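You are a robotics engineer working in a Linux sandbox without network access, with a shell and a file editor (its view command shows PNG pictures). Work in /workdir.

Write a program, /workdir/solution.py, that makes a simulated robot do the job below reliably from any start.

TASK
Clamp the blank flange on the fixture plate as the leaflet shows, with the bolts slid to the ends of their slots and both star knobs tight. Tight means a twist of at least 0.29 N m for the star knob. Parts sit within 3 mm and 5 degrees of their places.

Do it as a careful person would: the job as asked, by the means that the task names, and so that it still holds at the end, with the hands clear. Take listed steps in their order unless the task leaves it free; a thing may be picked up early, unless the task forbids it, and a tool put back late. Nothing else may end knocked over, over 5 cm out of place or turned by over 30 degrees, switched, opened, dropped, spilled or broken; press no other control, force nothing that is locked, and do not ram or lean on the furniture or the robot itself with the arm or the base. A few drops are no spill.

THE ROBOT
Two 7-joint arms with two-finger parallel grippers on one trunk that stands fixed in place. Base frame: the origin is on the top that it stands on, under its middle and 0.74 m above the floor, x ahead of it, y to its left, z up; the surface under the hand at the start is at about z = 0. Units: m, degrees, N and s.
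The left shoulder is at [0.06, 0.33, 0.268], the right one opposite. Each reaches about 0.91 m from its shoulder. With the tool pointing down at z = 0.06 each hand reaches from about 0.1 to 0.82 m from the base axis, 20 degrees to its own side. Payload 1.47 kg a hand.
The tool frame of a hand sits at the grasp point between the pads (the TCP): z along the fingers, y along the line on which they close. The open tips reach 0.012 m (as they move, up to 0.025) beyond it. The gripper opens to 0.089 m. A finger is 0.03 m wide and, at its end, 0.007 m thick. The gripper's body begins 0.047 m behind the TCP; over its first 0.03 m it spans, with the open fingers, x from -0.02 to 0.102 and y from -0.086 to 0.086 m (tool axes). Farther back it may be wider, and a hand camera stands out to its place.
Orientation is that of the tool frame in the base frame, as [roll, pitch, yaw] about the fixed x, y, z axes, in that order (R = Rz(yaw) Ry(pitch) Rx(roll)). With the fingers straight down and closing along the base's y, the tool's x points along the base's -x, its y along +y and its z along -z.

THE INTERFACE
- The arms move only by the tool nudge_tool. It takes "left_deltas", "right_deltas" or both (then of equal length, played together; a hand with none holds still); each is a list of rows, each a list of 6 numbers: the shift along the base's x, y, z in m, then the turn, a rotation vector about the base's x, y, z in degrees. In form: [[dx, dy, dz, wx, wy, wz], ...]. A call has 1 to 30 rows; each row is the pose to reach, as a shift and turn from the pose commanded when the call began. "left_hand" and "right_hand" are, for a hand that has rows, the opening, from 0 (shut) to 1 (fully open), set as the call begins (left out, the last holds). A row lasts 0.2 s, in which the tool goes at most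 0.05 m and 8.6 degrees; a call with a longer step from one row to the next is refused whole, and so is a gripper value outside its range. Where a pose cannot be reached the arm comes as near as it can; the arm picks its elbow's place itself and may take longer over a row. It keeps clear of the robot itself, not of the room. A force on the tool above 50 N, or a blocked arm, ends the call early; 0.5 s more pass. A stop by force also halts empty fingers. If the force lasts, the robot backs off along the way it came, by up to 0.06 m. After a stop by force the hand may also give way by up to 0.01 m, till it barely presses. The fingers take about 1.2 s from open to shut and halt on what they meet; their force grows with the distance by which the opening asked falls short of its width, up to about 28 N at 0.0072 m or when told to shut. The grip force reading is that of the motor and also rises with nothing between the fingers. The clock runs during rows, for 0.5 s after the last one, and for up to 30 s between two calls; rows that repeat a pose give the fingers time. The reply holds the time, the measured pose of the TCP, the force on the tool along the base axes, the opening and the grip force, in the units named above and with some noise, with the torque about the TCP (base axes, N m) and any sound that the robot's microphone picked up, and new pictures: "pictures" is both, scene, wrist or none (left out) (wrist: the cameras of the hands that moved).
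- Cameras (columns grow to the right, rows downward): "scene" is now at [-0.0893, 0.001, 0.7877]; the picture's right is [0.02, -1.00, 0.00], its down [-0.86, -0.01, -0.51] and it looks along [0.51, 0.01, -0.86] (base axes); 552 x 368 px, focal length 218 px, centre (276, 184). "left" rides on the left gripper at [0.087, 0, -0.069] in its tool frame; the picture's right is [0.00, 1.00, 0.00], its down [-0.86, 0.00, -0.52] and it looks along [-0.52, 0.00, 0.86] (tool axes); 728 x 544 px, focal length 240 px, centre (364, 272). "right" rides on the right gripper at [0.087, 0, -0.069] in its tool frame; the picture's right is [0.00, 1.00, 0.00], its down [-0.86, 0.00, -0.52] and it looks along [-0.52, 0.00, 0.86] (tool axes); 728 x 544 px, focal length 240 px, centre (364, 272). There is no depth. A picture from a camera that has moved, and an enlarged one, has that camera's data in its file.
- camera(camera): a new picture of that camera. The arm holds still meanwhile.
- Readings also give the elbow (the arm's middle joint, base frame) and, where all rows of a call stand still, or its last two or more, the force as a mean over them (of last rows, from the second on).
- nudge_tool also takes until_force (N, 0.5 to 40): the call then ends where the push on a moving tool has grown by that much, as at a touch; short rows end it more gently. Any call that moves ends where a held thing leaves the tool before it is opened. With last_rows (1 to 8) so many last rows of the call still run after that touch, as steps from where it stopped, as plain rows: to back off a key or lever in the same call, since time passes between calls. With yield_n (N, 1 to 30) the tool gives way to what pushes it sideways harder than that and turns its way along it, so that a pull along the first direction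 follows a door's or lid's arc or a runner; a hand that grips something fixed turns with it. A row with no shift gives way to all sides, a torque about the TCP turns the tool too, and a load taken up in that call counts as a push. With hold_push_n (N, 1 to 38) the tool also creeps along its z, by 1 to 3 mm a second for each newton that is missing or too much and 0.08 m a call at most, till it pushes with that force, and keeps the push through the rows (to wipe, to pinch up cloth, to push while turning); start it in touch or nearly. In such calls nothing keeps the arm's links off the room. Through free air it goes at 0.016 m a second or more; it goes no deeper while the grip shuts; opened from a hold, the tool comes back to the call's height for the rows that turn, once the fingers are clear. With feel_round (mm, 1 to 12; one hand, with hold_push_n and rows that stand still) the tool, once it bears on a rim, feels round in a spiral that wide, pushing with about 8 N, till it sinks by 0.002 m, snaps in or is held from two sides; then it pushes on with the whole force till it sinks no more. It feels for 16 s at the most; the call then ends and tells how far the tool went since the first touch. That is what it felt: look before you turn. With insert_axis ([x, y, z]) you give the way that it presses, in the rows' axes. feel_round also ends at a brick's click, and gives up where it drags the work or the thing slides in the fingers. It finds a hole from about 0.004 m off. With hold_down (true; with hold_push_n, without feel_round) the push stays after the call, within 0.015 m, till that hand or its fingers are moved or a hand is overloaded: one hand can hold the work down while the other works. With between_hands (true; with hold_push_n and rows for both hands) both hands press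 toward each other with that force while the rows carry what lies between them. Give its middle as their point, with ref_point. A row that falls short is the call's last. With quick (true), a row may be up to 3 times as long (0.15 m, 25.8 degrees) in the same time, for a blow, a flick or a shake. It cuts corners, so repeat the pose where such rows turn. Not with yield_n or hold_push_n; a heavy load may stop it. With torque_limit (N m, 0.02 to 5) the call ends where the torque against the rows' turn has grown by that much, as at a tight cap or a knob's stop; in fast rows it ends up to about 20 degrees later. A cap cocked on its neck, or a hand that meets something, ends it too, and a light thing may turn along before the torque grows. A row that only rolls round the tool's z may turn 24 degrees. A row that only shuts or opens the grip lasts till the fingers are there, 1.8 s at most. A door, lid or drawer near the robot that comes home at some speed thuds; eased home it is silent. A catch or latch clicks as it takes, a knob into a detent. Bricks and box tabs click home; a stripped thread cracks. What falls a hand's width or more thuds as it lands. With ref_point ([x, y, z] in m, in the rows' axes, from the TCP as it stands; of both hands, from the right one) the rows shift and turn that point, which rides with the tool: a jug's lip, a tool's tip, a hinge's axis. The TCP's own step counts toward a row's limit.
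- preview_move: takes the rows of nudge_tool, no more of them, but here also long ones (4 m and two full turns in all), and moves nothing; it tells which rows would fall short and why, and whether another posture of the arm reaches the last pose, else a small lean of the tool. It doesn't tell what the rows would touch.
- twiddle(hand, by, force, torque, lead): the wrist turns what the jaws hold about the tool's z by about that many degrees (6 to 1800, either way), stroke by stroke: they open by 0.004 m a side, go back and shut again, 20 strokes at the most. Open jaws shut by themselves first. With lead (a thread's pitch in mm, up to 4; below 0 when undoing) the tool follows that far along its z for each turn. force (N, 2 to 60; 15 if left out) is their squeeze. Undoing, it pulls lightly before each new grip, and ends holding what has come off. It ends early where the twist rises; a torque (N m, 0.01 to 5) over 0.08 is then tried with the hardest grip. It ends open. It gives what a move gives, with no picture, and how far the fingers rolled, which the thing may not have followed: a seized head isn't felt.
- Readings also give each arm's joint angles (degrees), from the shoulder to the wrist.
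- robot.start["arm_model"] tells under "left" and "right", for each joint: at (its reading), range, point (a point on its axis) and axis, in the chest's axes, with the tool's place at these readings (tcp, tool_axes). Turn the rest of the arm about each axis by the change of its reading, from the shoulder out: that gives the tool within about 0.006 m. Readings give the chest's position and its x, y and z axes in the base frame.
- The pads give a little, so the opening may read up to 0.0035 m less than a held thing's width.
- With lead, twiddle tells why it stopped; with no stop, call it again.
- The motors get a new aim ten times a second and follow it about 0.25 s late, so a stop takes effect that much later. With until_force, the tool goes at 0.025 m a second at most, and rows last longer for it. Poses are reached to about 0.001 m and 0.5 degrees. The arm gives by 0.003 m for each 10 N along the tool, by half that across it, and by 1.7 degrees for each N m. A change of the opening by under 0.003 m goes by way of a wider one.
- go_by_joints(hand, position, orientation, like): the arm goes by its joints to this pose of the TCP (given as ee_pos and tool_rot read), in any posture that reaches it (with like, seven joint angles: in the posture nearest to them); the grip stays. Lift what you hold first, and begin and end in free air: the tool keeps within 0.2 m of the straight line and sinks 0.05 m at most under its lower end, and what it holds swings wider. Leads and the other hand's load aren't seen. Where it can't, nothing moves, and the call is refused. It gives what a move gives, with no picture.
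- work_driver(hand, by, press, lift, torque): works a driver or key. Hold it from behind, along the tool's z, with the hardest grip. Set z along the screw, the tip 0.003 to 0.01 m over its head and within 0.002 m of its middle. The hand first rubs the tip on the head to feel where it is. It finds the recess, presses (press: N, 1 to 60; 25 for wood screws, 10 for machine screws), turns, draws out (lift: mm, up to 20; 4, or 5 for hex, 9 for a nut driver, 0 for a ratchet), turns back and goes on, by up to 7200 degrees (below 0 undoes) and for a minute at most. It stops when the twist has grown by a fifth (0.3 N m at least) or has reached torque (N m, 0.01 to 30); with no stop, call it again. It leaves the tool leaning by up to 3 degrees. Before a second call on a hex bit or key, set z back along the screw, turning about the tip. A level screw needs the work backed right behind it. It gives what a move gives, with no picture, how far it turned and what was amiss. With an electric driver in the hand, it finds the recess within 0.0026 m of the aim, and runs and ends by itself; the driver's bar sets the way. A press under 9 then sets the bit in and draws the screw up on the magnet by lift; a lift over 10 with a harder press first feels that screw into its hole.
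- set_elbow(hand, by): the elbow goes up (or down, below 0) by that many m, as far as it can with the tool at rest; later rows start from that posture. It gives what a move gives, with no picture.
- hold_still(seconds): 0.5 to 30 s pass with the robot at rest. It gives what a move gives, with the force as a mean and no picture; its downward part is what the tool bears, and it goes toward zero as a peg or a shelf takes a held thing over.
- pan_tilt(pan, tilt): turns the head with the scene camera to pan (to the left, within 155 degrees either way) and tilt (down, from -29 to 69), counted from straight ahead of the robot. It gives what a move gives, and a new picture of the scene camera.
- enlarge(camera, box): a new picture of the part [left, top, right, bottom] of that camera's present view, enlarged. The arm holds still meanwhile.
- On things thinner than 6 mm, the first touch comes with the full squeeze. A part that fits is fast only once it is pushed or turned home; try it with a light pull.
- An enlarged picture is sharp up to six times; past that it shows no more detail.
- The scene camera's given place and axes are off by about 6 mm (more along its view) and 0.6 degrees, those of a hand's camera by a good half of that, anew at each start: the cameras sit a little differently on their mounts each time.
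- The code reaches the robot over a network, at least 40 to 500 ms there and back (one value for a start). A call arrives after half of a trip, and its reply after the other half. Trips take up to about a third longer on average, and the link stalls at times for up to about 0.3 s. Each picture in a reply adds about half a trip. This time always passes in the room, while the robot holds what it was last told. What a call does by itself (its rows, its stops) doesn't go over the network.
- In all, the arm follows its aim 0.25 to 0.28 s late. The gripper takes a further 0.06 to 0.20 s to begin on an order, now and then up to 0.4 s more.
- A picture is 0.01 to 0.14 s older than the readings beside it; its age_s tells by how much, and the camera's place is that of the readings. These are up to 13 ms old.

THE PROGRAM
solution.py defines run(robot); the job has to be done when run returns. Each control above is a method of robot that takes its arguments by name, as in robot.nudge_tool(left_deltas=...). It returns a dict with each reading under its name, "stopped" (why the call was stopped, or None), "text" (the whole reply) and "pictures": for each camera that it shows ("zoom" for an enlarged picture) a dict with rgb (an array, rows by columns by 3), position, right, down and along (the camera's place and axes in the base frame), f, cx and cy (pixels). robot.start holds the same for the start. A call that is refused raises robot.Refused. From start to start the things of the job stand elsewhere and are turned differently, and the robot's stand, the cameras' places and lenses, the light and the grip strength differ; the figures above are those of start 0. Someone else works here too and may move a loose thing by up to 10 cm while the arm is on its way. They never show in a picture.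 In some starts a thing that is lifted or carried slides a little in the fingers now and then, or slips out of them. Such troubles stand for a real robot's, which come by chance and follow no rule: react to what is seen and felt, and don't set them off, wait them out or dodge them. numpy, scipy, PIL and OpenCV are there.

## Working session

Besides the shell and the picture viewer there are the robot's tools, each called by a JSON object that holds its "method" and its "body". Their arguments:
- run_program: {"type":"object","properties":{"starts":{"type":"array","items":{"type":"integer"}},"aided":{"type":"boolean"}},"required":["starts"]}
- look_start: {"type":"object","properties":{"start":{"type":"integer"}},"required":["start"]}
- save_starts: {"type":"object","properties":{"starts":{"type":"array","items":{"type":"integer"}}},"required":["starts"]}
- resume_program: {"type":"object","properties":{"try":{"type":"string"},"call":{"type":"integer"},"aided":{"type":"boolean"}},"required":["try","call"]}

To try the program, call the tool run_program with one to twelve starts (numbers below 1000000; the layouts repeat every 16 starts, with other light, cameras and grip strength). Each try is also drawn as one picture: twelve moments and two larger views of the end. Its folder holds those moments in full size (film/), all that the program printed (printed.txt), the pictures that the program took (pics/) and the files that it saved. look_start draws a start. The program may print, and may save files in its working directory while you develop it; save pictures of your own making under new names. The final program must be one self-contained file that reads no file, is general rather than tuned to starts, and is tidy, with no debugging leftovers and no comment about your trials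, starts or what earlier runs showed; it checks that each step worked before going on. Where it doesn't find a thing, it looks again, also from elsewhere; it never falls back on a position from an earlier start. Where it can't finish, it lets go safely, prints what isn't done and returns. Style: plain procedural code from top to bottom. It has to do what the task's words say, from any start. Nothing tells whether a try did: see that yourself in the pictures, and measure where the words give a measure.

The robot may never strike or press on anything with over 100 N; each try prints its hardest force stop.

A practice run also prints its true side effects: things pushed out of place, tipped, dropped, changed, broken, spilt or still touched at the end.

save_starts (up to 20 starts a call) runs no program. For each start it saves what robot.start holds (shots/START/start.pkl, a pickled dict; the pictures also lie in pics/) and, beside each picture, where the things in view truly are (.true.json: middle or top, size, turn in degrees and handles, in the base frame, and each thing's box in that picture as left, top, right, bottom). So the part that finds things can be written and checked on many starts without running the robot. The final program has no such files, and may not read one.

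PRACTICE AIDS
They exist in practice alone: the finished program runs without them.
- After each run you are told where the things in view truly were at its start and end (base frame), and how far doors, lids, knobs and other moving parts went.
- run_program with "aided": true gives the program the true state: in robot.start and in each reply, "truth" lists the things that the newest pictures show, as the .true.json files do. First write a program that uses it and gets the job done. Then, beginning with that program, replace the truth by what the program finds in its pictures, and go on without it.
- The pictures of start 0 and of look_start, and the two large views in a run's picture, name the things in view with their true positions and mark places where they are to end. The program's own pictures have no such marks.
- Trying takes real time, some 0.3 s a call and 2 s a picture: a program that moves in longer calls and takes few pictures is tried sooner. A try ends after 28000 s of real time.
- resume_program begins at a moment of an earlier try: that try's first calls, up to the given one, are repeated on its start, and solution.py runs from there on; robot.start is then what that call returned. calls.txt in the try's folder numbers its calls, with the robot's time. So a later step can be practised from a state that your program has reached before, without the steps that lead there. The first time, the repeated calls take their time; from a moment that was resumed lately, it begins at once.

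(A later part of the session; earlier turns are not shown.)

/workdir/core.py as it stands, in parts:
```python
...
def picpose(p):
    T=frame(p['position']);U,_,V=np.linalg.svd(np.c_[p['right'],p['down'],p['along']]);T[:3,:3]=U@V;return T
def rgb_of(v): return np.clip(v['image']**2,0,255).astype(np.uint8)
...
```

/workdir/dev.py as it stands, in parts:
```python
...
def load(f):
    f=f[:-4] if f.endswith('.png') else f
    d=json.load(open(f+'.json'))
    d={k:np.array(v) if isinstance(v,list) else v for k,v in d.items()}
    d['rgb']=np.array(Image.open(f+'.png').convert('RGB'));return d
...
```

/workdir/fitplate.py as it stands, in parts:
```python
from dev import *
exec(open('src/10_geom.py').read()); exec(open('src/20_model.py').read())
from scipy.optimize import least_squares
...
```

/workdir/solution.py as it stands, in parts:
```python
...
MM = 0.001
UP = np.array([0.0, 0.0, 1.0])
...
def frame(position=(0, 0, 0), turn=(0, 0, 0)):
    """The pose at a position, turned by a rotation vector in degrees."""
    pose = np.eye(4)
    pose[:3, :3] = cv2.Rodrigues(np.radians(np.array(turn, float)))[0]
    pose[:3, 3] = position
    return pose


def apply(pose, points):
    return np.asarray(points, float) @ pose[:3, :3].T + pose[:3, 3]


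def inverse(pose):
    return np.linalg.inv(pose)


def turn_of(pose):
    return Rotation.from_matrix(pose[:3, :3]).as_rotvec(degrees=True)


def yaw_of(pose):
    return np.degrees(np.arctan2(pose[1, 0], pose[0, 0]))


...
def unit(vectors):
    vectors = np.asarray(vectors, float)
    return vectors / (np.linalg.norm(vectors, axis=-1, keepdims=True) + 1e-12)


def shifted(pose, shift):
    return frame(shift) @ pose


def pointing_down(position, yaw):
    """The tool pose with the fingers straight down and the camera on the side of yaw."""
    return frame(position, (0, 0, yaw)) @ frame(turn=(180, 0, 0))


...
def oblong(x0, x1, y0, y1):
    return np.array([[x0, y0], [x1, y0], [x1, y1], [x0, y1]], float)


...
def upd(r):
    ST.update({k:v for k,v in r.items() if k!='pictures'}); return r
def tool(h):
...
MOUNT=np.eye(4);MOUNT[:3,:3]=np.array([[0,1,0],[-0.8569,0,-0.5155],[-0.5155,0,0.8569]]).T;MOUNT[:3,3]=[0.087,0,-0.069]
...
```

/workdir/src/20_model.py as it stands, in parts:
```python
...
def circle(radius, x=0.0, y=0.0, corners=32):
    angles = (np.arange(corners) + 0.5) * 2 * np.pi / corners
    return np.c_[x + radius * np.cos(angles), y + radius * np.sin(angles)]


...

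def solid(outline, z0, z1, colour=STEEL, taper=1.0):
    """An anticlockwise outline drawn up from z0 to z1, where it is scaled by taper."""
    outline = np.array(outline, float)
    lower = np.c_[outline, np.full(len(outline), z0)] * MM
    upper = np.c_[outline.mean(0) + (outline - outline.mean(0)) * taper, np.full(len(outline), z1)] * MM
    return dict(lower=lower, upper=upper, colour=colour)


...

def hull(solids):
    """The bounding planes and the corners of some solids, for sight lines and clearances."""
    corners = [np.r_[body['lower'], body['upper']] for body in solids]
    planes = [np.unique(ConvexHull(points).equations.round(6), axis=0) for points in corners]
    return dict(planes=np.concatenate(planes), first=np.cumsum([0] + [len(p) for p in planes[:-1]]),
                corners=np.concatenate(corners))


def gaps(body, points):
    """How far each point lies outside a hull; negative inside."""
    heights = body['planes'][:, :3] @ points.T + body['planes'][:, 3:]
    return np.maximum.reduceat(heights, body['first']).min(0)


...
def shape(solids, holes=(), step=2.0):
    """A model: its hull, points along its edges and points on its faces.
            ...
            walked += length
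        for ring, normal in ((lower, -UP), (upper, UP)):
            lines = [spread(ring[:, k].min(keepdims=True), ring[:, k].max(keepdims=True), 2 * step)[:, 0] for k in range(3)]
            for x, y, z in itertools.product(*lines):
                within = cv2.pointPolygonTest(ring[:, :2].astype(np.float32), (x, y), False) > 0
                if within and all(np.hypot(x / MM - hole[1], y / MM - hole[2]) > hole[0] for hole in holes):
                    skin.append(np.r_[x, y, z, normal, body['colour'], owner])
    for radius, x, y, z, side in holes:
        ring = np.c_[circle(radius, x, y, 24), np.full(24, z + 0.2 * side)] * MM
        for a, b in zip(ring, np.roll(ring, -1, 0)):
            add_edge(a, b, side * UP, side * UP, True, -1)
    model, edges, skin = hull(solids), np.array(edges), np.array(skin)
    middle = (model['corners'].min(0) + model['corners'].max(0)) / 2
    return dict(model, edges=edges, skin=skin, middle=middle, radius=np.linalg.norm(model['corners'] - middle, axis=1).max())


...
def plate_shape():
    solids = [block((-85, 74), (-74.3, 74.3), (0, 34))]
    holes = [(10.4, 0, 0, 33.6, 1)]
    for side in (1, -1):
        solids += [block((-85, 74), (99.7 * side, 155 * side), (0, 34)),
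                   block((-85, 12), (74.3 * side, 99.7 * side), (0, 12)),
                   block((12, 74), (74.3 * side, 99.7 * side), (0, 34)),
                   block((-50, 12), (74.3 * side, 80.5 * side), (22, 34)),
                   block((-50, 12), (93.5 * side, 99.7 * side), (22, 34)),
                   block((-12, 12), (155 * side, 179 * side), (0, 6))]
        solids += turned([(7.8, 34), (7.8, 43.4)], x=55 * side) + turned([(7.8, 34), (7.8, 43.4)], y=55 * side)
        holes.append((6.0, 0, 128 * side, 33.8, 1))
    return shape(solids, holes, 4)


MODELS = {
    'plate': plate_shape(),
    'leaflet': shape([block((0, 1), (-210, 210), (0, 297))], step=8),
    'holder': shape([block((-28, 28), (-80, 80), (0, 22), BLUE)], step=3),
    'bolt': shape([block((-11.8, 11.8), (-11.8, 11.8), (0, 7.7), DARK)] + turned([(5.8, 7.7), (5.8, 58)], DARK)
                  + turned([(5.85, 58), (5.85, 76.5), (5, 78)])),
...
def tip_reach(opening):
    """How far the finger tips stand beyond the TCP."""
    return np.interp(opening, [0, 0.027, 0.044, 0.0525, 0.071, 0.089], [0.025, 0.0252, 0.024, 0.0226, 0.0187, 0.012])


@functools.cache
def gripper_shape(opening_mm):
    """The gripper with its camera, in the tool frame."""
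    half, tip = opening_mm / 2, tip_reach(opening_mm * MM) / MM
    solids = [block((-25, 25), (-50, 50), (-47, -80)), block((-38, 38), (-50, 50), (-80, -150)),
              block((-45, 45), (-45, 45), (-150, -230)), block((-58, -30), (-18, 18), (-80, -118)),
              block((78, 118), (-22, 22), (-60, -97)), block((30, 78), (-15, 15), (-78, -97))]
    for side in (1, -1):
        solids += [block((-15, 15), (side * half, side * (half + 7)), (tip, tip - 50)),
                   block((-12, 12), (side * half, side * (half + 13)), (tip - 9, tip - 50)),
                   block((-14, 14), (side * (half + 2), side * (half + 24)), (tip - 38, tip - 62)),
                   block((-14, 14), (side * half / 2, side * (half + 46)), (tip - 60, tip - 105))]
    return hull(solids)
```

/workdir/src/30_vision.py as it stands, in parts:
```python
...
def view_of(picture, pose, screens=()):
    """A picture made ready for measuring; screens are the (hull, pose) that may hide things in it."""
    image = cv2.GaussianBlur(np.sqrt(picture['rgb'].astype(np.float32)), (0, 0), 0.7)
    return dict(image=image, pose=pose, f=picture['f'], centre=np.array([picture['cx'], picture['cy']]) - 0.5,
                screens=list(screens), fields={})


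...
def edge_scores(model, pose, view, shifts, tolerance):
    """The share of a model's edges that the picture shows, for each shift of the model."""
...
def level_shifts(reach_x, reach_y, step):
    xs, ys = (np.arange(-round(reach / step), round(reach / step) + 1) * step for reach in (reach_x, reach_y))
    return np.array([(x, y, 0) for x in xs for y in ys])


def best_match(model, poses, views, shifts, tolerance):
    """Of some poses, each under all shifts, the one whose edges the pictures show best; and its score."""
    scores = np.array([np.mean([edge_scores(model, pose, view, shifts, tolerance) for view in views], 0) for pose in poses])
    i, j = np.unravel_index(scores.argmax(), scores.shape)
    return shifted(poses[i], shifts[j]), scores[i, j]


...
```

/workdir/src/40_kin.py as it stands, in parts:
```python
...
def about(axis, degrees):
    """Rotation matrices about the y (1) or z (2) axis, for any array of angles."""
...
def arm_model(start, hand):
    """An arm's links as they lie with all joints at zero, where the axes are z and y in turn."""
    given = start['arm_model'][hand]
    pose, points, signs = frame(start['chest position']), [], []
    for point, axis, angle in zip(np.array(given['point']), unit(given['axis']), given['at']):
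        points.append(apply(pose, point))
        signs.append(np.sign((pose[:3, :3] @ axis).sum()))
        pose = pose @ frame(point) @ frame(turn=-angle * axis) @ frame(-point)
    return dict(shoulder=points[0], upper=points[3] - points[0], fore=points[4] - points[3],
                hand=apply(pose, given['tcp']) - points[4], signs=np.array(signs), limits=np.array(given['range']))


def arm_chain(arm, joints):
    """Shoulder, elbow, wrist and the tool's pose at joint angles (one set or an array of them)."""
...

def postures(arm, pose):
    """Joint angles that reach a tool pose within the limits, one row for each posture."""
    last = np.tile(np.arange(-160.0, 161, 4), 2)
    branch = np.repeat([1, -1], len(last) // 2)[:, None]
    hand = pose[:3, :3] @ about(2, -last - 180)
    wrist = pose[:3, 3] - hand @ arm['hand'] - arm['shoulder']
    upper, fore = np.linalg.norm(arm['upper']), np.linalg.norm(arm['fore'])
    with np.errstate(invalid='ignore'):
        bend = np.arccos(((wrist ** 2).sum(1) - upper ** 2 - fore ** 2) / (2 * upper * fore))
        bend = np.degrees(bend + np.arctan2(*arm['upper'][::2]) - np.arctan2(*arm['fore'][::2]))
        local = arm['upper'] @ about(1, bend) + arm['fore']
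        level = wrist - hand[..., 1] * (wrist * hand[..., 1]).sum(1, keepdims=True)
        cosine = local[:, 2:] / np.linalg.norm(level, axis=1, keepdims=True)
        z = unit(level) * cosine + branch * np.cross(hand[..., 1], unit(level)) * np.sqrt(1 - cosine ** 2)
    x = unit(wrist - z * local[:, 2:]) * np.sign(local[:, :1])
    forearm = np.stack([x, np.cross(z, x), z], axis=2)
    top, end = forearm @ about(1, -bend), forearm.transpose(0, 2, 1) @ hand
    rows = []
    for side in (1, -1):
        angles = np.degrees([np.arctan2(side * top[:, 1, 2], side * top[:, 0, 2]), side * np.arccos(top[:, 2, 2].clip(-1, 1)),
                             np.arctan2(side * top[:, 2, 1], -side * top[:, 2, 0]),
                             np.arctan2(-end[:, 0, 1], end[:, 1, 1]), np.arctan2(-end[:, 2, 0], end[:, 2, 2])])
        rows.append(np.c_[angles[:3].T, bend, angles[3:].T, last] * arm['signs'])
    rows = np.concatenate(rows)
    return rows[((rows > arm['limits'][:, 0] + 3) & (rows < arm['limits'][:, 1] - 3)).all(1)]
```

View /workdir/pics/m.png

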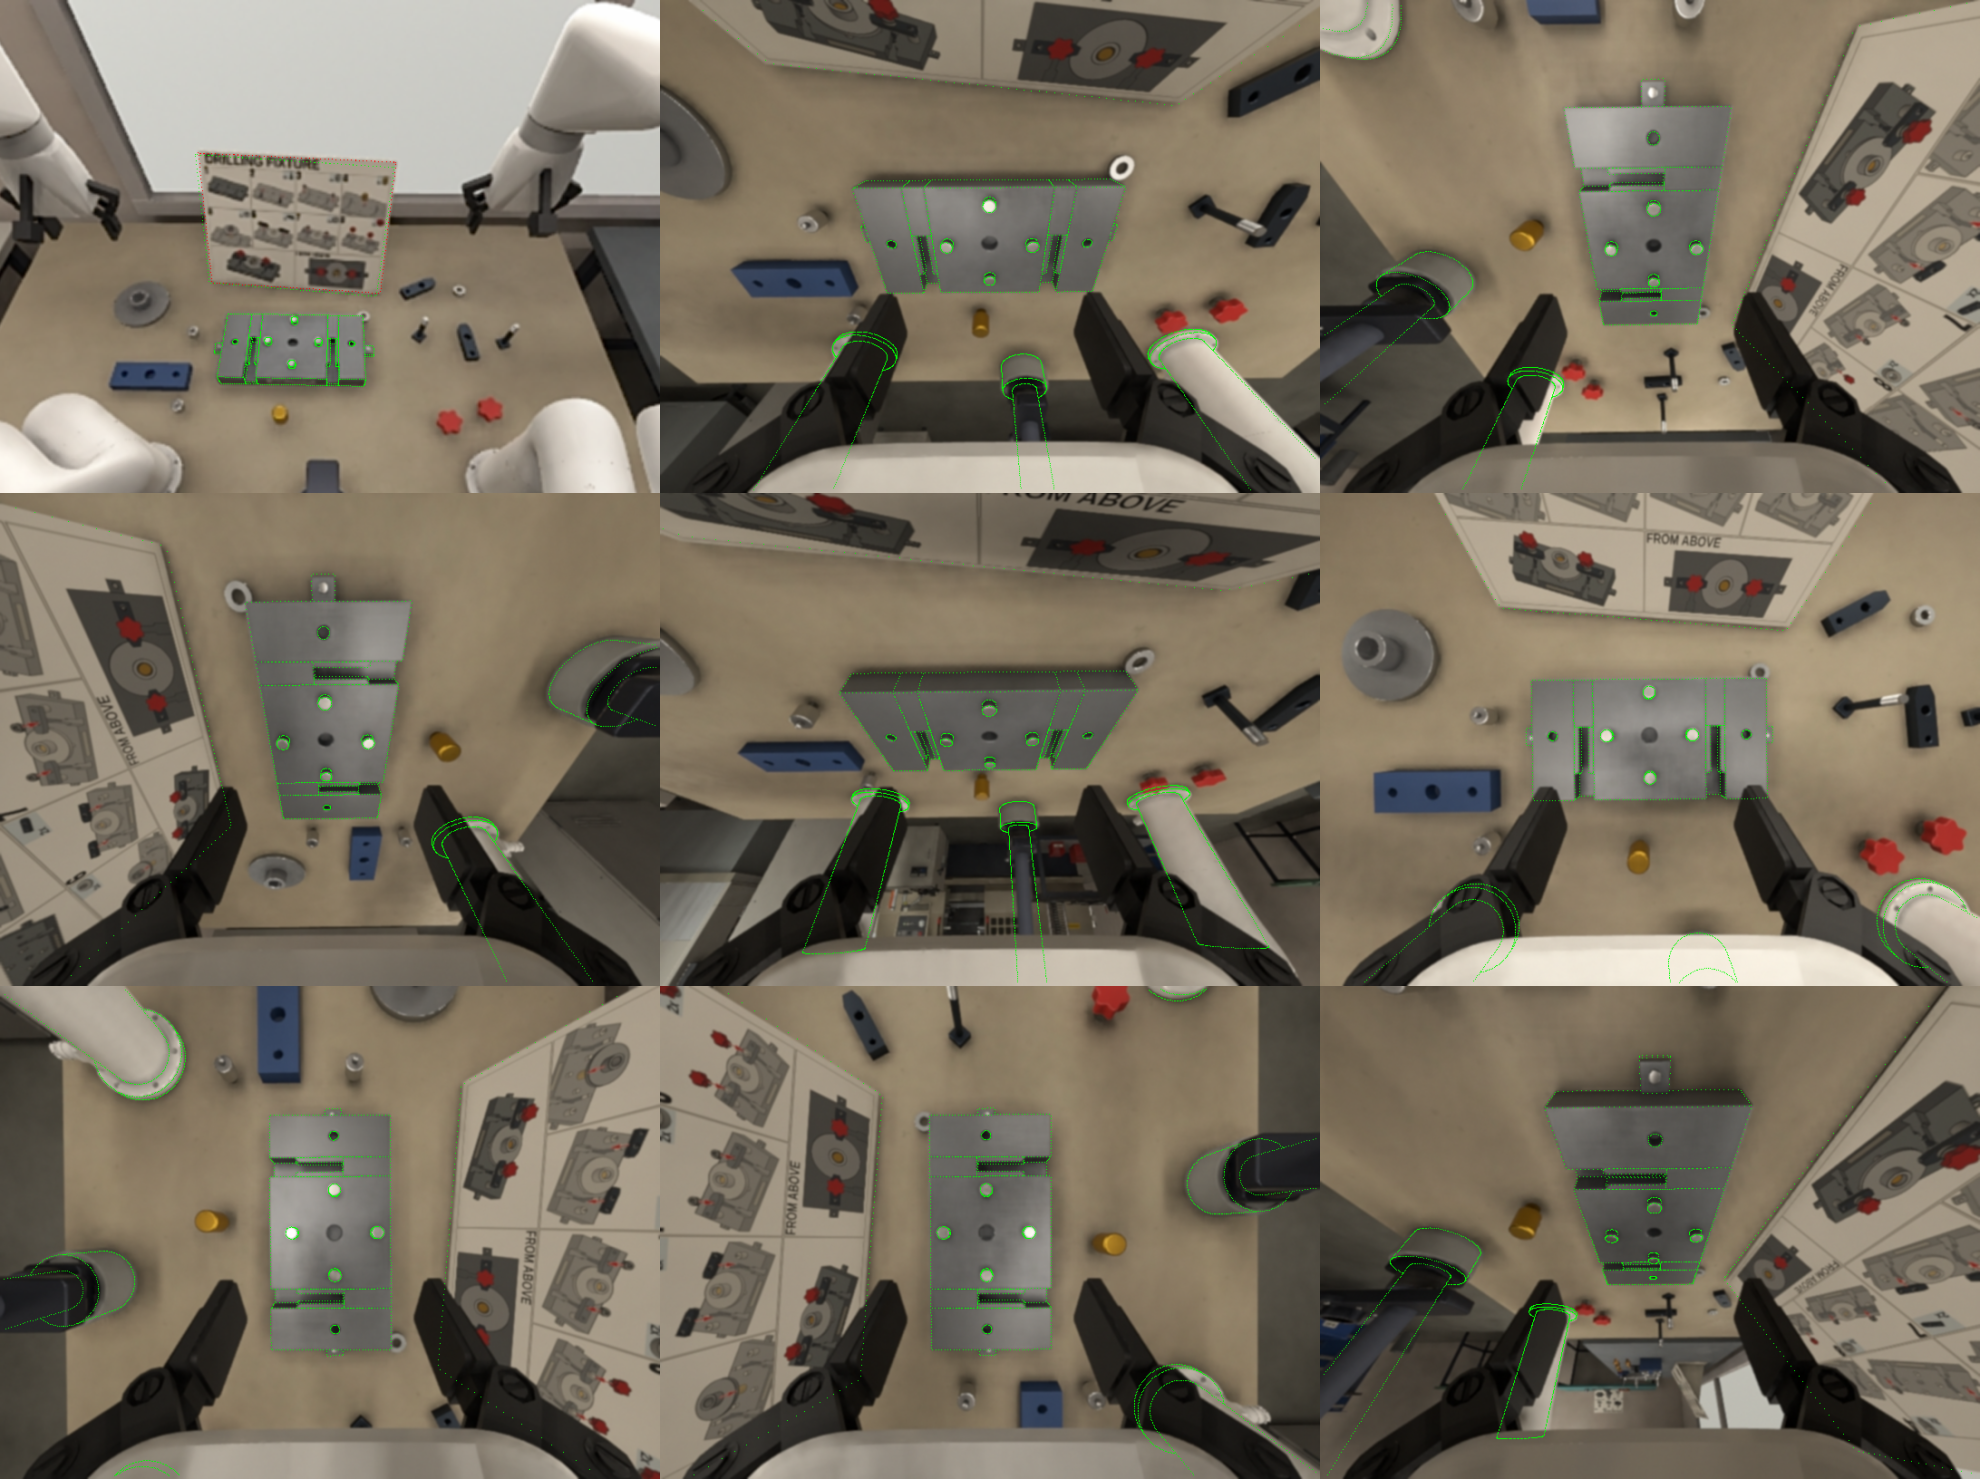

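```bash
cd /workdir && python3 - <<'EOF'
s=open('src/20_model.py').read()
a=s.index('def solid(');b=s.index('def hull(')
s=s[:a]+'''def oblong(xs, ys):
    (x0, x1), (y0, y1) = sorted(xs), sorted(ys)
    return np.array([[x0, y0], [x1, y0], [x1, y1], [x0, y1]])


def solid(outline, z0, z1, colour=STEEL, top=None):
    """An anticlockwise outline drawn up from z0 to z1, where it may have become another."""
    lower, upper = np.c_[outline, [z0] * len(outline)], np.c_[outline if top is None else top, [z1] * len(outline)]
    return dict(lower=lower * MM, upper=upper * MM, colour=colour)


def block(xs, ys, zs, colour=STEEL):
    return solid(oblong(xs, ys), *sorted(zs), colour)


def turned(profile, colour=STEEL, x=0.0, y=0.0):
    """A round body from its (radius, height) profile."""
    return [solid(circle(r0, x, y), z0, z1, colour, circle(r1, x, y))
            for (r0, z0), (r1, z1) in zip(profile, profile[1:]) if z1 > z0]


'''+s[b:]
s=s.replace("holes = [(10.4, 0, 0, 33.6, 1)]","holes = [(10.6, 0, 0, 34, 1)]").replace("(6.0, 0, 128 * side, 33.8, 1)","(6.1, 0, 128 * side, 34, 1)").replace("z + 0.2 * side","z")
s=s.replace("    'leaflet': shape([block((0, 1), (-210, 210), (0, 297))], step=8),\n","""    'leaflet': shape([solid(oblong((-96, 96), (-210, 210)), 0, 265, top=oblong((38, 40), (-210, 210)))], step=8),
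    'mast': shape(turned([(46, 0), (46, 50), (30, 50), (30, 600)]), step=6),
    'column': shape(turned([(65, 0), (65, 340)]), step=6),
""")
a=s.index('@functools.cache')
s=s[:a]+'''@functools.cache
def gripper_shape(opening_mm, with_camera=True):
    """The gripper in the tool frame."""
    half, tip = opening_mm / 2, tip_reach(opening_mm * MM) / MM
    solids = [block((-25, 25), (-50, 50), (-47, -80)), block((-38, 38), (-50, 50), (-80, -150)),
              block((-45, 45), (-45, 45), (-150, -230)), block((-58, -30), (-18, 18), (-80, -118))]
    for side in (1, -1):
        solids += [block((-15, 15), (side * half, side * (half + 7)), (tip, tip - 50)),
                   block((-12, 12), (side * half, side * (half + 12.5)), (tip - 12, tip - 50)),
                   block((-13, 13), (side * (half + 2), side * (half + 21)), (tip - 40, tip - 62)),
                   block((-13, 13), (side * half / 2, side * (half + 44)), (tip - 60, tip - 105))]
    if with_camera:
        solids += [block((78, 118), (-22, 22), (-60, -97)), block((30, 78), (-15, 15), (-78, -97))]
    return hull(solids)
'''
open('src/20_model.py','w').write(s)
s=open('src/40_kin.py').read()
s=s[:s.index('def postures(')]+'''def posture(arm, pose):
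    """The joint angles for a tool pose with the elbow upright over the arm's line; None if out of reach."""
    last = np.arange(-166.0, 167, 2)
    hand = pose[:3, :3] @ about(2, -last - 180)
    wrist = pose[:3, 3] - hand @ arm['hand'] - arm['shoulder']
    upper, fore = np.linalg.norm(arm['upper']), np.linalg.norm(arm['fore'])
    cosine = ((wrist ** 2).sum(1) - upper ** 2 - fore ** 2) / (2 * upper * fore)
    bend = np.degrees(np.arccos(cosine.clip(-1, 1)) + np.arctan2(*arm['upper'][::2]) - np.arctan2(*arm['fore'][::2]))
    bent = arm['upper'] + about(1, bend) @ arm['fore']
    heading = np.degrees(np.arctan2(wrist[:, 1], wrist[:, 0]))
    pitch = np.degrees(np.arctan2(np.hypot(*wrist.T[:2]), wrist[:, 2]) - np.arctan2(bent[:, 0], bent[:, 2]))
    end = (about(2, heading) @ about(1, pitch + bend)).transpose(0, 2, 1) @ hand
    twist, nod = np.degrees([np.arctan2(-end[:, 0, 1], end[:, 1, 1]), np.arctan2(-end[:, 2, 0], end[:, 2, 2])])
    rows, miss = np.c_[heading, pitch, 0 * last, bend, twist, nod, last] * arm['signs'], end[:, 2, 1]
    usable = ((rows > arm['limits'][:, 0] + 3) & (rows < arm['limits'][:, 1] - 3)).all(1)
    usable &= (cosine < 0.95) & (abs(rows[:, 4]) < 110) & (rows[:, 5] > 8)
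    roots = np.flatnonzero((miss[:-1] * miss[1:] <= 0) & usable[:-1] & usable[1:])
    found = [rows[i] + (rows[i + 1] - rows[i]) * miss[i] / (miss[i] - miss[i + 1]) for i in roots]
    return min(found, key=lambda angles: abs(angles[4]), default=None)
'''
open('src/40_kin.py','w').write(s)
EOF
cat > src/50_motion.py <<'EOF'


# ---------------------------------------------------------------- moving

HANDS = ('left', 'right')
INWARD = {'left': -1, 'right': 1}
FULLY_OPEN = 0.089
CLEAR_HEIGHT = 0.095


class Trouble(Exception):
    """A step that did not work."""


def call(job, control, **arguments):
    reply = getattr(job['robot'], control)(**arguments)
    job['now'].update(reply)
    return reply


def reading(job, hand, name):
    return np.array(job['now'][f'{hand}_{name}'], float)


def tool_pose(job, hand):
    pose = frame(reading(job, hand, 'ee_pos'))
    pose[:3, :3] = Rotation.from_euler('xyz', reading(job, hand, 'tool_rot'), degrees=True).as_matrix()
    return pose


def opening_of(job, hand):
    return float(reading(job, hand, 'gripper_width'))


def row_to(job, hand, pose):
    here = tool_pose(job, hand)
    return np.r_[pose[:3, 3] - here[:3, 3], turn_of(pose @ inverse(here))]


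def nudge(job, hand, row, rows=1, **options):
    """Plays a shift and turn in equal rows; tells whether the call ran to its end."""
    deltas = [(np.array(row, float) * (k + 1) / rows).tolist() for k in range(rows)]
    return call(job, 'nudge_tool', **{f'{hand}_deltas': deltas}, **options)['stopped'] is None


def glide(job, hand, pose, step=0.02, **options):
    """Moves the tool in a straight line."""
    row = row_to(job, hand, pose)
    rows = max(np.linalg.norm(row[:3]) / step, np.linalg.norm(row[3:]) / 6)
    return nudge(job, hand, row, int(np.clip(np.ceil(rows), 1, 30)), **options)


def set_fingers(job, hand, opening):
    nudge(job, hand, np.zeros(6), **{f'{hand}_hand': min(1.0, opening / FULLY_OPEN)})


def swing(job, hand, pose, angles):
    """Moves the arm by its joints; tells whether it got there."""
    orientation = Rotation.from_matrix(pose[:3, :3]).as_euler('xyz', degrees=True)
    try:
        call(job, 'go_by_joints', hand=hand, position=pose[:3, 3].tolist(), orientation=orientation.tolist(), like=angles.tolist())
    except job['robot'].Refused:
        return False
    return np.linalg.norm(row_to(job, hand, pose)[:3]) < 4 * MM


def around(job, hand, radius, heading, height, yaw=0.0, pitch=0.0):
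    """A tool pose by its distance and heading (inward from ahead) from the arm's own axis."""
    axis = frame(job['arms'][hand]['shoulder'] * [1, 1, 0], (0, 0, heading * INWARD[hand]))
    return axis @ pointing_down((radius, 0, height), yaw) @ frame(turn=(0, pitch, 0))


def obstacles(job, without=()):
    """Points on everything that stands in the room, apart from some things."""
    return np.concatenate([apply(thing['pose'], MODELS[thing['name']]['skin'][:, :3])
                           for thing in job['things'] if not any(thing is other for other in without)])


def clearance(body, pose, cloud):
    """How far a hull stays from the points of a cloud, up to 0.03 m."""
    corners = apply(pose, body['corners'])
    near = cloud[((cloud > corners.min(0) - 0.03) & (cloud < corners.max(0) + 0.03)).all(1)]
    return gaps(body, apply(inverse(pose), near)).min(initial=0.03)


def lowest(body, pose):
    return apply(pose, body['corners'])[:, 2].min()


def carried(job, hand):
    """The hulls that ride with a tool, each with its pose in the tool frame."""
    bodies = [(gripper_shape(round(opening_of(job, hand) / MM)), np.eye(4))]
    if job['held'] is not None and job['held']['hand'] == hand:
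        bodies.append((MODELS[job['held']['part']['name']], job['held']['grasp']))
    return bodies


def arm_clearance(job, elbow, wrist, tool):
    """How far the forearm and the wrist stay from the leaflet, the only tall thing."""
    links = np.r_[np.linspace(elbow, wrist, 10), np.linspace(wrist, apply(tool, (0, 0, -0.2)), 4)]
    return min([gaps(MODELS['leaflet'], apply(inverse(thing['pose']), links)).min() - 0.06
                for thing in job['things'] if thing['name'] == 'leaflet'], default=1.0)


def way_is_clear(job, hand, postures):
    """Whether the arm passes everything when its joints go evenly from one posture to the next."""
    angles = np.concatenate([np.linspace(a, b, 3 + int(abs((b - a) * [1, 1, 1, 1, 0.5, 0.5, 0.2]).max() / 1.5))
                             for a, b in zip(postures, postures[1:])])
    elbows, wrists, tools = arm_chain(job['arms'][hand], angles)
    bodies, cloud = carried(job, hand), obstacles(job, [job['held']['part']] if job['held'] else [])

    def room(i):
        return min(arm_clearance(job, elbows[i], wrists[i], tools[i]),
                   *(min(clearance(body, tools[i] @ grasp, cloud), lowest(body, tools[i] @ grasp)) for body, grasp in bodies))

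    ends = [(tools[i, :3, 3], room(i)) for i in (0, -1)]
    for i, tool in enumerate(tools):
        wanted = min(0.018, *(gap - 0.002 + 0.1 * np.linalg.norm(tool[:3, 3] - end) for end, gap in ends))
        aside = min(np.linalg.norm(tool[:2, 3] - end[:2]) for end, _ in ends)
        if room(i) < wanted or aside > 0.05 and min(lowest(body, tool @ grasp) for body, grasp in bodies) < CLEAR_HEIGHT - 0.01:
            return False
    return True


def raised(job, hand, pose, height):
    """The pose drawn back and up till all that rides with the tool is at that height, and kept within reach."""
    rise = height - min(lowest(body, pose @ grasp) for body, grasp in carried(job, hand))
    back = UP - pose[:3, 2]
    pose = shifted(pose, back / back[2] * max(rise, 0))
    out = (pose[:3, 3] - job['arms'][hand]['shoulder']) * [1, 1, 0]
    nearer = [shifted(pose, unit(out) * shift * np.sign(0.4 - np.linalg.norm(out))) for shift in np.arange(0, 0.2, 0.02)]
    return next((option for option in nearer if posture(job['arms'][hand], option) is not None), pose)


def ways(job, hand, pose):
    """Lists of poses that may lead to a pose: straight there, then ever higher, then also near the arm's axis."""
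    yield [pose]
    here = tool_pose(job, hand)
    heights = (CLEAR_HEIGHT, 0.125, 0.16, 0.22, 0.3)
    for height in heights:
        up, over = raised(job, hand, here, height), raised(job, hand, pose, height)
        yield from ([up, pose], [over, pose], [up, over, pose])
    headings = [np.degrees(np.arctan2(*(end[:2, 3] - job['arms'][hand]['shoulder'][:2])[::-1])) * INWARD[hand] for end in (here, pose)]
    for height, radius in itertools.product(heights, (0.36, 0.26)):
        inner = [raised(job, hand, around(job, hand, radius, min(heading, 65), 0), height) for heading in headings]
        yield [raised(job, hand, here, height), *inner, raised(job, hand, pose, height), pose]


def travel(job, hand, pose):
    """Takes the tool through free air to a pose; tells whether it got there."""
    other = HANDS[1 - HANDS.index(hand)]
    if other not in job['parked']:
        park(job, other)
    job['parked'].discard(hand)
    return follow_a_way(job, hand, pose)


def follow_a_way(job, hand, pose):
    for _ in range(3):
        for way in ways(job, hand, pose):
            postures = [posture(job['arms'][hand], point) for point in way]
            if any(angles is None for angles in postures) or not way_is_clear(job, hand, [reading(job, hand, 'joint angles'), *postures]):
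                continue
            before = tool_pose(job, hand)
            for point, angles in zip(way, postures):
                if not np.allclose(point, tool_pose(job, hand), atol=0.0004) and not swing(job, hand, point, angles):
                    break
                check_hold(job)
            else:
                return True
            check_hold(job)
            if not np.allclose(before, tool_pose(job, hand), atol=0.002):
                break
        else:
            return False
    return False


def check_hold(job):
    pass


def park(job, hand):
    """Takes an arm out of the way, to its own side."""
    if not follow_a_way(job, hand, around(job, hand, 0.4, -75, 0.33)):
        raise Trouble(f'the {hand} arm finds no way to its side')
    job['parked'].add(hand)
EOF
cat > src/60_survey.py <<'EOF'


# ---------------------------------------------------------------- finding the things

def hand_view(job, hand, point=None, half_width=None):
    """A picture of a hand's camera; given a point, an enlarged one that shows half_width to its sides."""
    tool = tool_pose(job, hand)
    pose, lens = tool @ job['mounts'][hand], job['robot'].start['pictures'][hand]
    if point is None:
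        picture = call(job, 'camera', camera=hand)['pictures'][hand]
    else:
        size, local = np.array(lens['rgb'].shape[1::-1]), apply(inverse(pose), point)
        half = size / size[0] * np.clip(half_width * lens['f'] / local[2], size[0] / 12, size[0] / 2)
        middle = np.clip(local[:2] / local[2] * lens['f'] + (lens['cx'], lens['cy']), half, size - half)
        picture = call(job, 'enlarge', camera=hand, box=np.r_[middle - half, middle + half].tolist())['pictures']['zoom']
    fingers = gripper_shape(round(opening_of(job, hand) / MM), with_camera=False)
    return dict(view_of(picture, pose, [(fingers, tool)]), hand=hand, tool=tool)


def scene_view(picture):
    pose = frame(picture['position'])
    pose[:3, :3] = Rotation.from_matrix(np.c_[picture['right'], picture['down'], picture['along']]).as_matrix()
    return view_of(picture, pose)


def clear_the_view(job):
    """Lifts both hands over the leaflet's height, opens them and takes them to the sides."""
    for hand in HANDS:
        here = tool_pose(job, hand)
        glide(job, hand, shifted(here, UP * max(0.0, 0.33 - here[2, 3])), **{f'{hand}_hand': 1.0})
    for hand in sorted(HANDS, key=lambda hand: tool_pose(job, hand)[1, 3] * INWARD[hand]):
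        park(job, hand)


def find_standing(name, view, middle, reach, yaws):
    """Where a large thing stands in a picture of the scene camera, and how well it matches."""
    model = MODELS[name]
    pose, _ = best_match(model, [frame(middle, (0, 0, yaw)) for yaw in yaws], [view], level_shifts(*reach, 0.006), 0.007)
    pose = fit(model, pose, [view], [8, 8, 0, 0, 0, 4], reaches=(10, 7, 5))
    return pose, edge_scores(model, pose, view, np.zeros((1, 3)), 0.004)[0]


def find_plate_and_leaflet(job):
    pan = job['now']['head pan, tilt'][0]
    view = scene_view(call(job, 'pan_tilt', pan=pan, tilt=56)['pictures']['scene'])
    plate, score = max((find_standing('plate', view, (0.35, y, 0), (0.16, 0.1), range(-20, 21, 4)) for y in np.arange(-0.4, 0.41, 0.2)), key=lambda found: found[1])
    print('plate', plate[:3, 3], yaw_of(plate), score)
    leaflet, score = max((find_standing('leaflet', view, apply(plate, (0.3, y, 0)), (0.16, 0.08), range(-32, 33, 4)) for y in (-0.3, -0.15, 0, 0.15, 0.3)), key=lambda found: found[1])
    print('leaflet', leaflet[:3, 3], yaw_of(leaflet), score)
    job['plate'] = dict(name='plate', pose=plate)
    job['things'] += [job['plate'], dict(name='leaflet', pose=leaflet)]


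def look_at_plate(job, hand):
    """Pictures of the plate from several sides."""
    out = job['plate']['pose'][:2, 3] - job['arms'][hand]['shoulder'][:2]
    radius, heading = min(np.linalg.norm(out), 0.62), np.degrees(np.arctan2(out[1], out[0])) * INWARD[hand]
    views = []
    for yaw, pitch, height in ((-140, 0, 0.2), (-50, 0, 0.16), (40, 0, 0.2), (130, 0, 0.16), (0, 25, 0.17)):
        if travel(job, hand, around(job, hand, radius - 0.003 * pitch, heading, height, yaw, pitch)):
            views.append(hand_view(job, hand))
    return views


def look_over_table(job, hand, headings, radius=0.36):
    """Pictures of the table from above, round an arm's axis."""
    return [hand_view(job, hand) for heading in headings
            if travel(job, hand, around(job, hand, radius, heading, 0.3, pitch=20))]
EOF
cat > src/90_run.py <<'EOF'


def run(robot):
    arms = {hand: arm_model(robot.start, hand) for hand in HANDS}
    things = [dict(name='mast', pose=frame())] + [dict(name='column', pose=frame(arm['shoulder'] * [1, 1, 0])) for arm in arms.values()]
    job = dict(robot=robot, now=dict(robot.start), arms=arms, things=things, mounts=dict.fromkeys(HANDS, MOUNT), held=None, parked=set())
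    clear_the_view(job)
    find_plate_and_leaflet(job)
    for hand in HANDS:
        look_at_plate(job, hand)
        look_over_table(job, hand, (70, 25, -20, -65))
EOF
cat > devtail.py <<'EOF'


# ---- development logging
import pickle, time, traceback
np.set_printoptions(precision=4, suppress=True, linewidth=200)
_LOG = []


class _Spy:
    def __init__(self, robot):
        self.r, self.start, self.Refused = robot, robot.start, robot.Refused
        _LOG.append(('start', {}, self.slim(robot.start)))

    def slim(self, reply):
        out = dict(reply)
        out['pictures'] = {k: {a: b for a, b in p.items() if a != 'rgb'} for k, p in (reply.get('pictures') or {}).items()}
        return out

    def __getattr__(self, name):
        def go(**kw):
            try:
                reply = getattr(self.r, name)(**kw)
            except self.Refused as e:
                _LOG.append((name, kw, {'refused': str(e)}))
                print('   REFUSED', name, kw.get('hand'), np.round(kw.get('position', 0), 3), np.round(kw.get('like', 0)), str(e)[:100])
                raise
            _LOG.append((name, kw, self.slim(reply)))
            reply = dict(reply)
            reply.pop('truth', None)
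            return reply
        return go


_run = run


def run(robot):
    t = time.process_time()
    try:
        _run(_Spy(robot))
    except Exception:
        print(traceback.format_exc())
    print('cpu', round(time.process_time() - t))
    pickle.dump(_LOG, open('log.pkl', 'wb'))
EOF
cat > build.sh <<'EOF'
#!/bin/sh
cd /workdir
if [ "$1" = final ]; then cat src/*.py > solution.py; else cat src/*.py devtail.py $1 > solution.py; fi
python3 -m py_compile solution.py && wc -l solution.py
EOF
chmod +x build.sh; ./build.sh; cat > t3.py <<'EOF'
from core import *
s=pickle.load(open('shots/0/start.pkl','rb'))
for h in HANDS:
    a=arm_model(s,h);T=frame(s[h+'_ee_pos']);T[:3,:3]=Rotation.from_euler('xyz',s[h+'_tool_rot'],degrees=True).as_matrix()
    t=time.time();q=posture(a,T);print(q,s[h+'_joint angles'],time.time()-t,(arm_chain(a,q)[2]-T).round(4)[:3,3])
    for k in range(4):
        T=pointing_down((0.3,0.1*k,0.05),40*k)@frame(turn=(0,-25,0));q=posture(a,T);print(q if q is None else (q.round(1),abs(arm_chain(a,q)[2]-T).max()))
print({k:(len(m['edges']),len(m['skin']),len(m['planes'])) for k,m in MODELS.items()})
EOF
time python3 t3.py
```

```text
743 solution.py
[  35.3147  -17.501     0.      118.0087    0.       79.4901 -144.6854] [44.1, -17.7, -7.4, 118.0, -2.3, 79.5, -142.5] 0.0010178089141845703 [ 0. -0.  0.]
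(array([ 45.6,  18.2,   0. , 125.2,  21.2,  56.5,  30.7]), np.float64(7.216119060010628e-05))
(array([ 32.2,   1.4,   0. , 149.6,  36.1,  43. ,  42.5]), np.float64(7.499513810599323e-05))
(array([ 16.7, -14.5,   0. , 168. ,  49.4,  33.6,  53.3]), np.float64(9.779333055009998e-05))
NoneTraceback (most recent call last):
  File "/workdir/t3.py", line 5, in <module>
    t=time.time();q=posture(a,T);print(q,s[h+'_joint angles'],time.time()-t,(arm_chain(a,q)[2]-T).round(4)[:3,3])
                                                                             ~~~~~~~~~^^^^^
  File "/workdir/src/40_kin.py", line 29, in arm_chain
    angles = np.asarray(joints) * arm['signs']
             ~~~~~~~~~~~~~~~~~~~^~~~~~~~~~~~~~
TypeError: unsupported operand type(s) for *: 'NoneType' and 'float'

real	0m2.652s
user	0m2.272s
sys	0m0.210s
```

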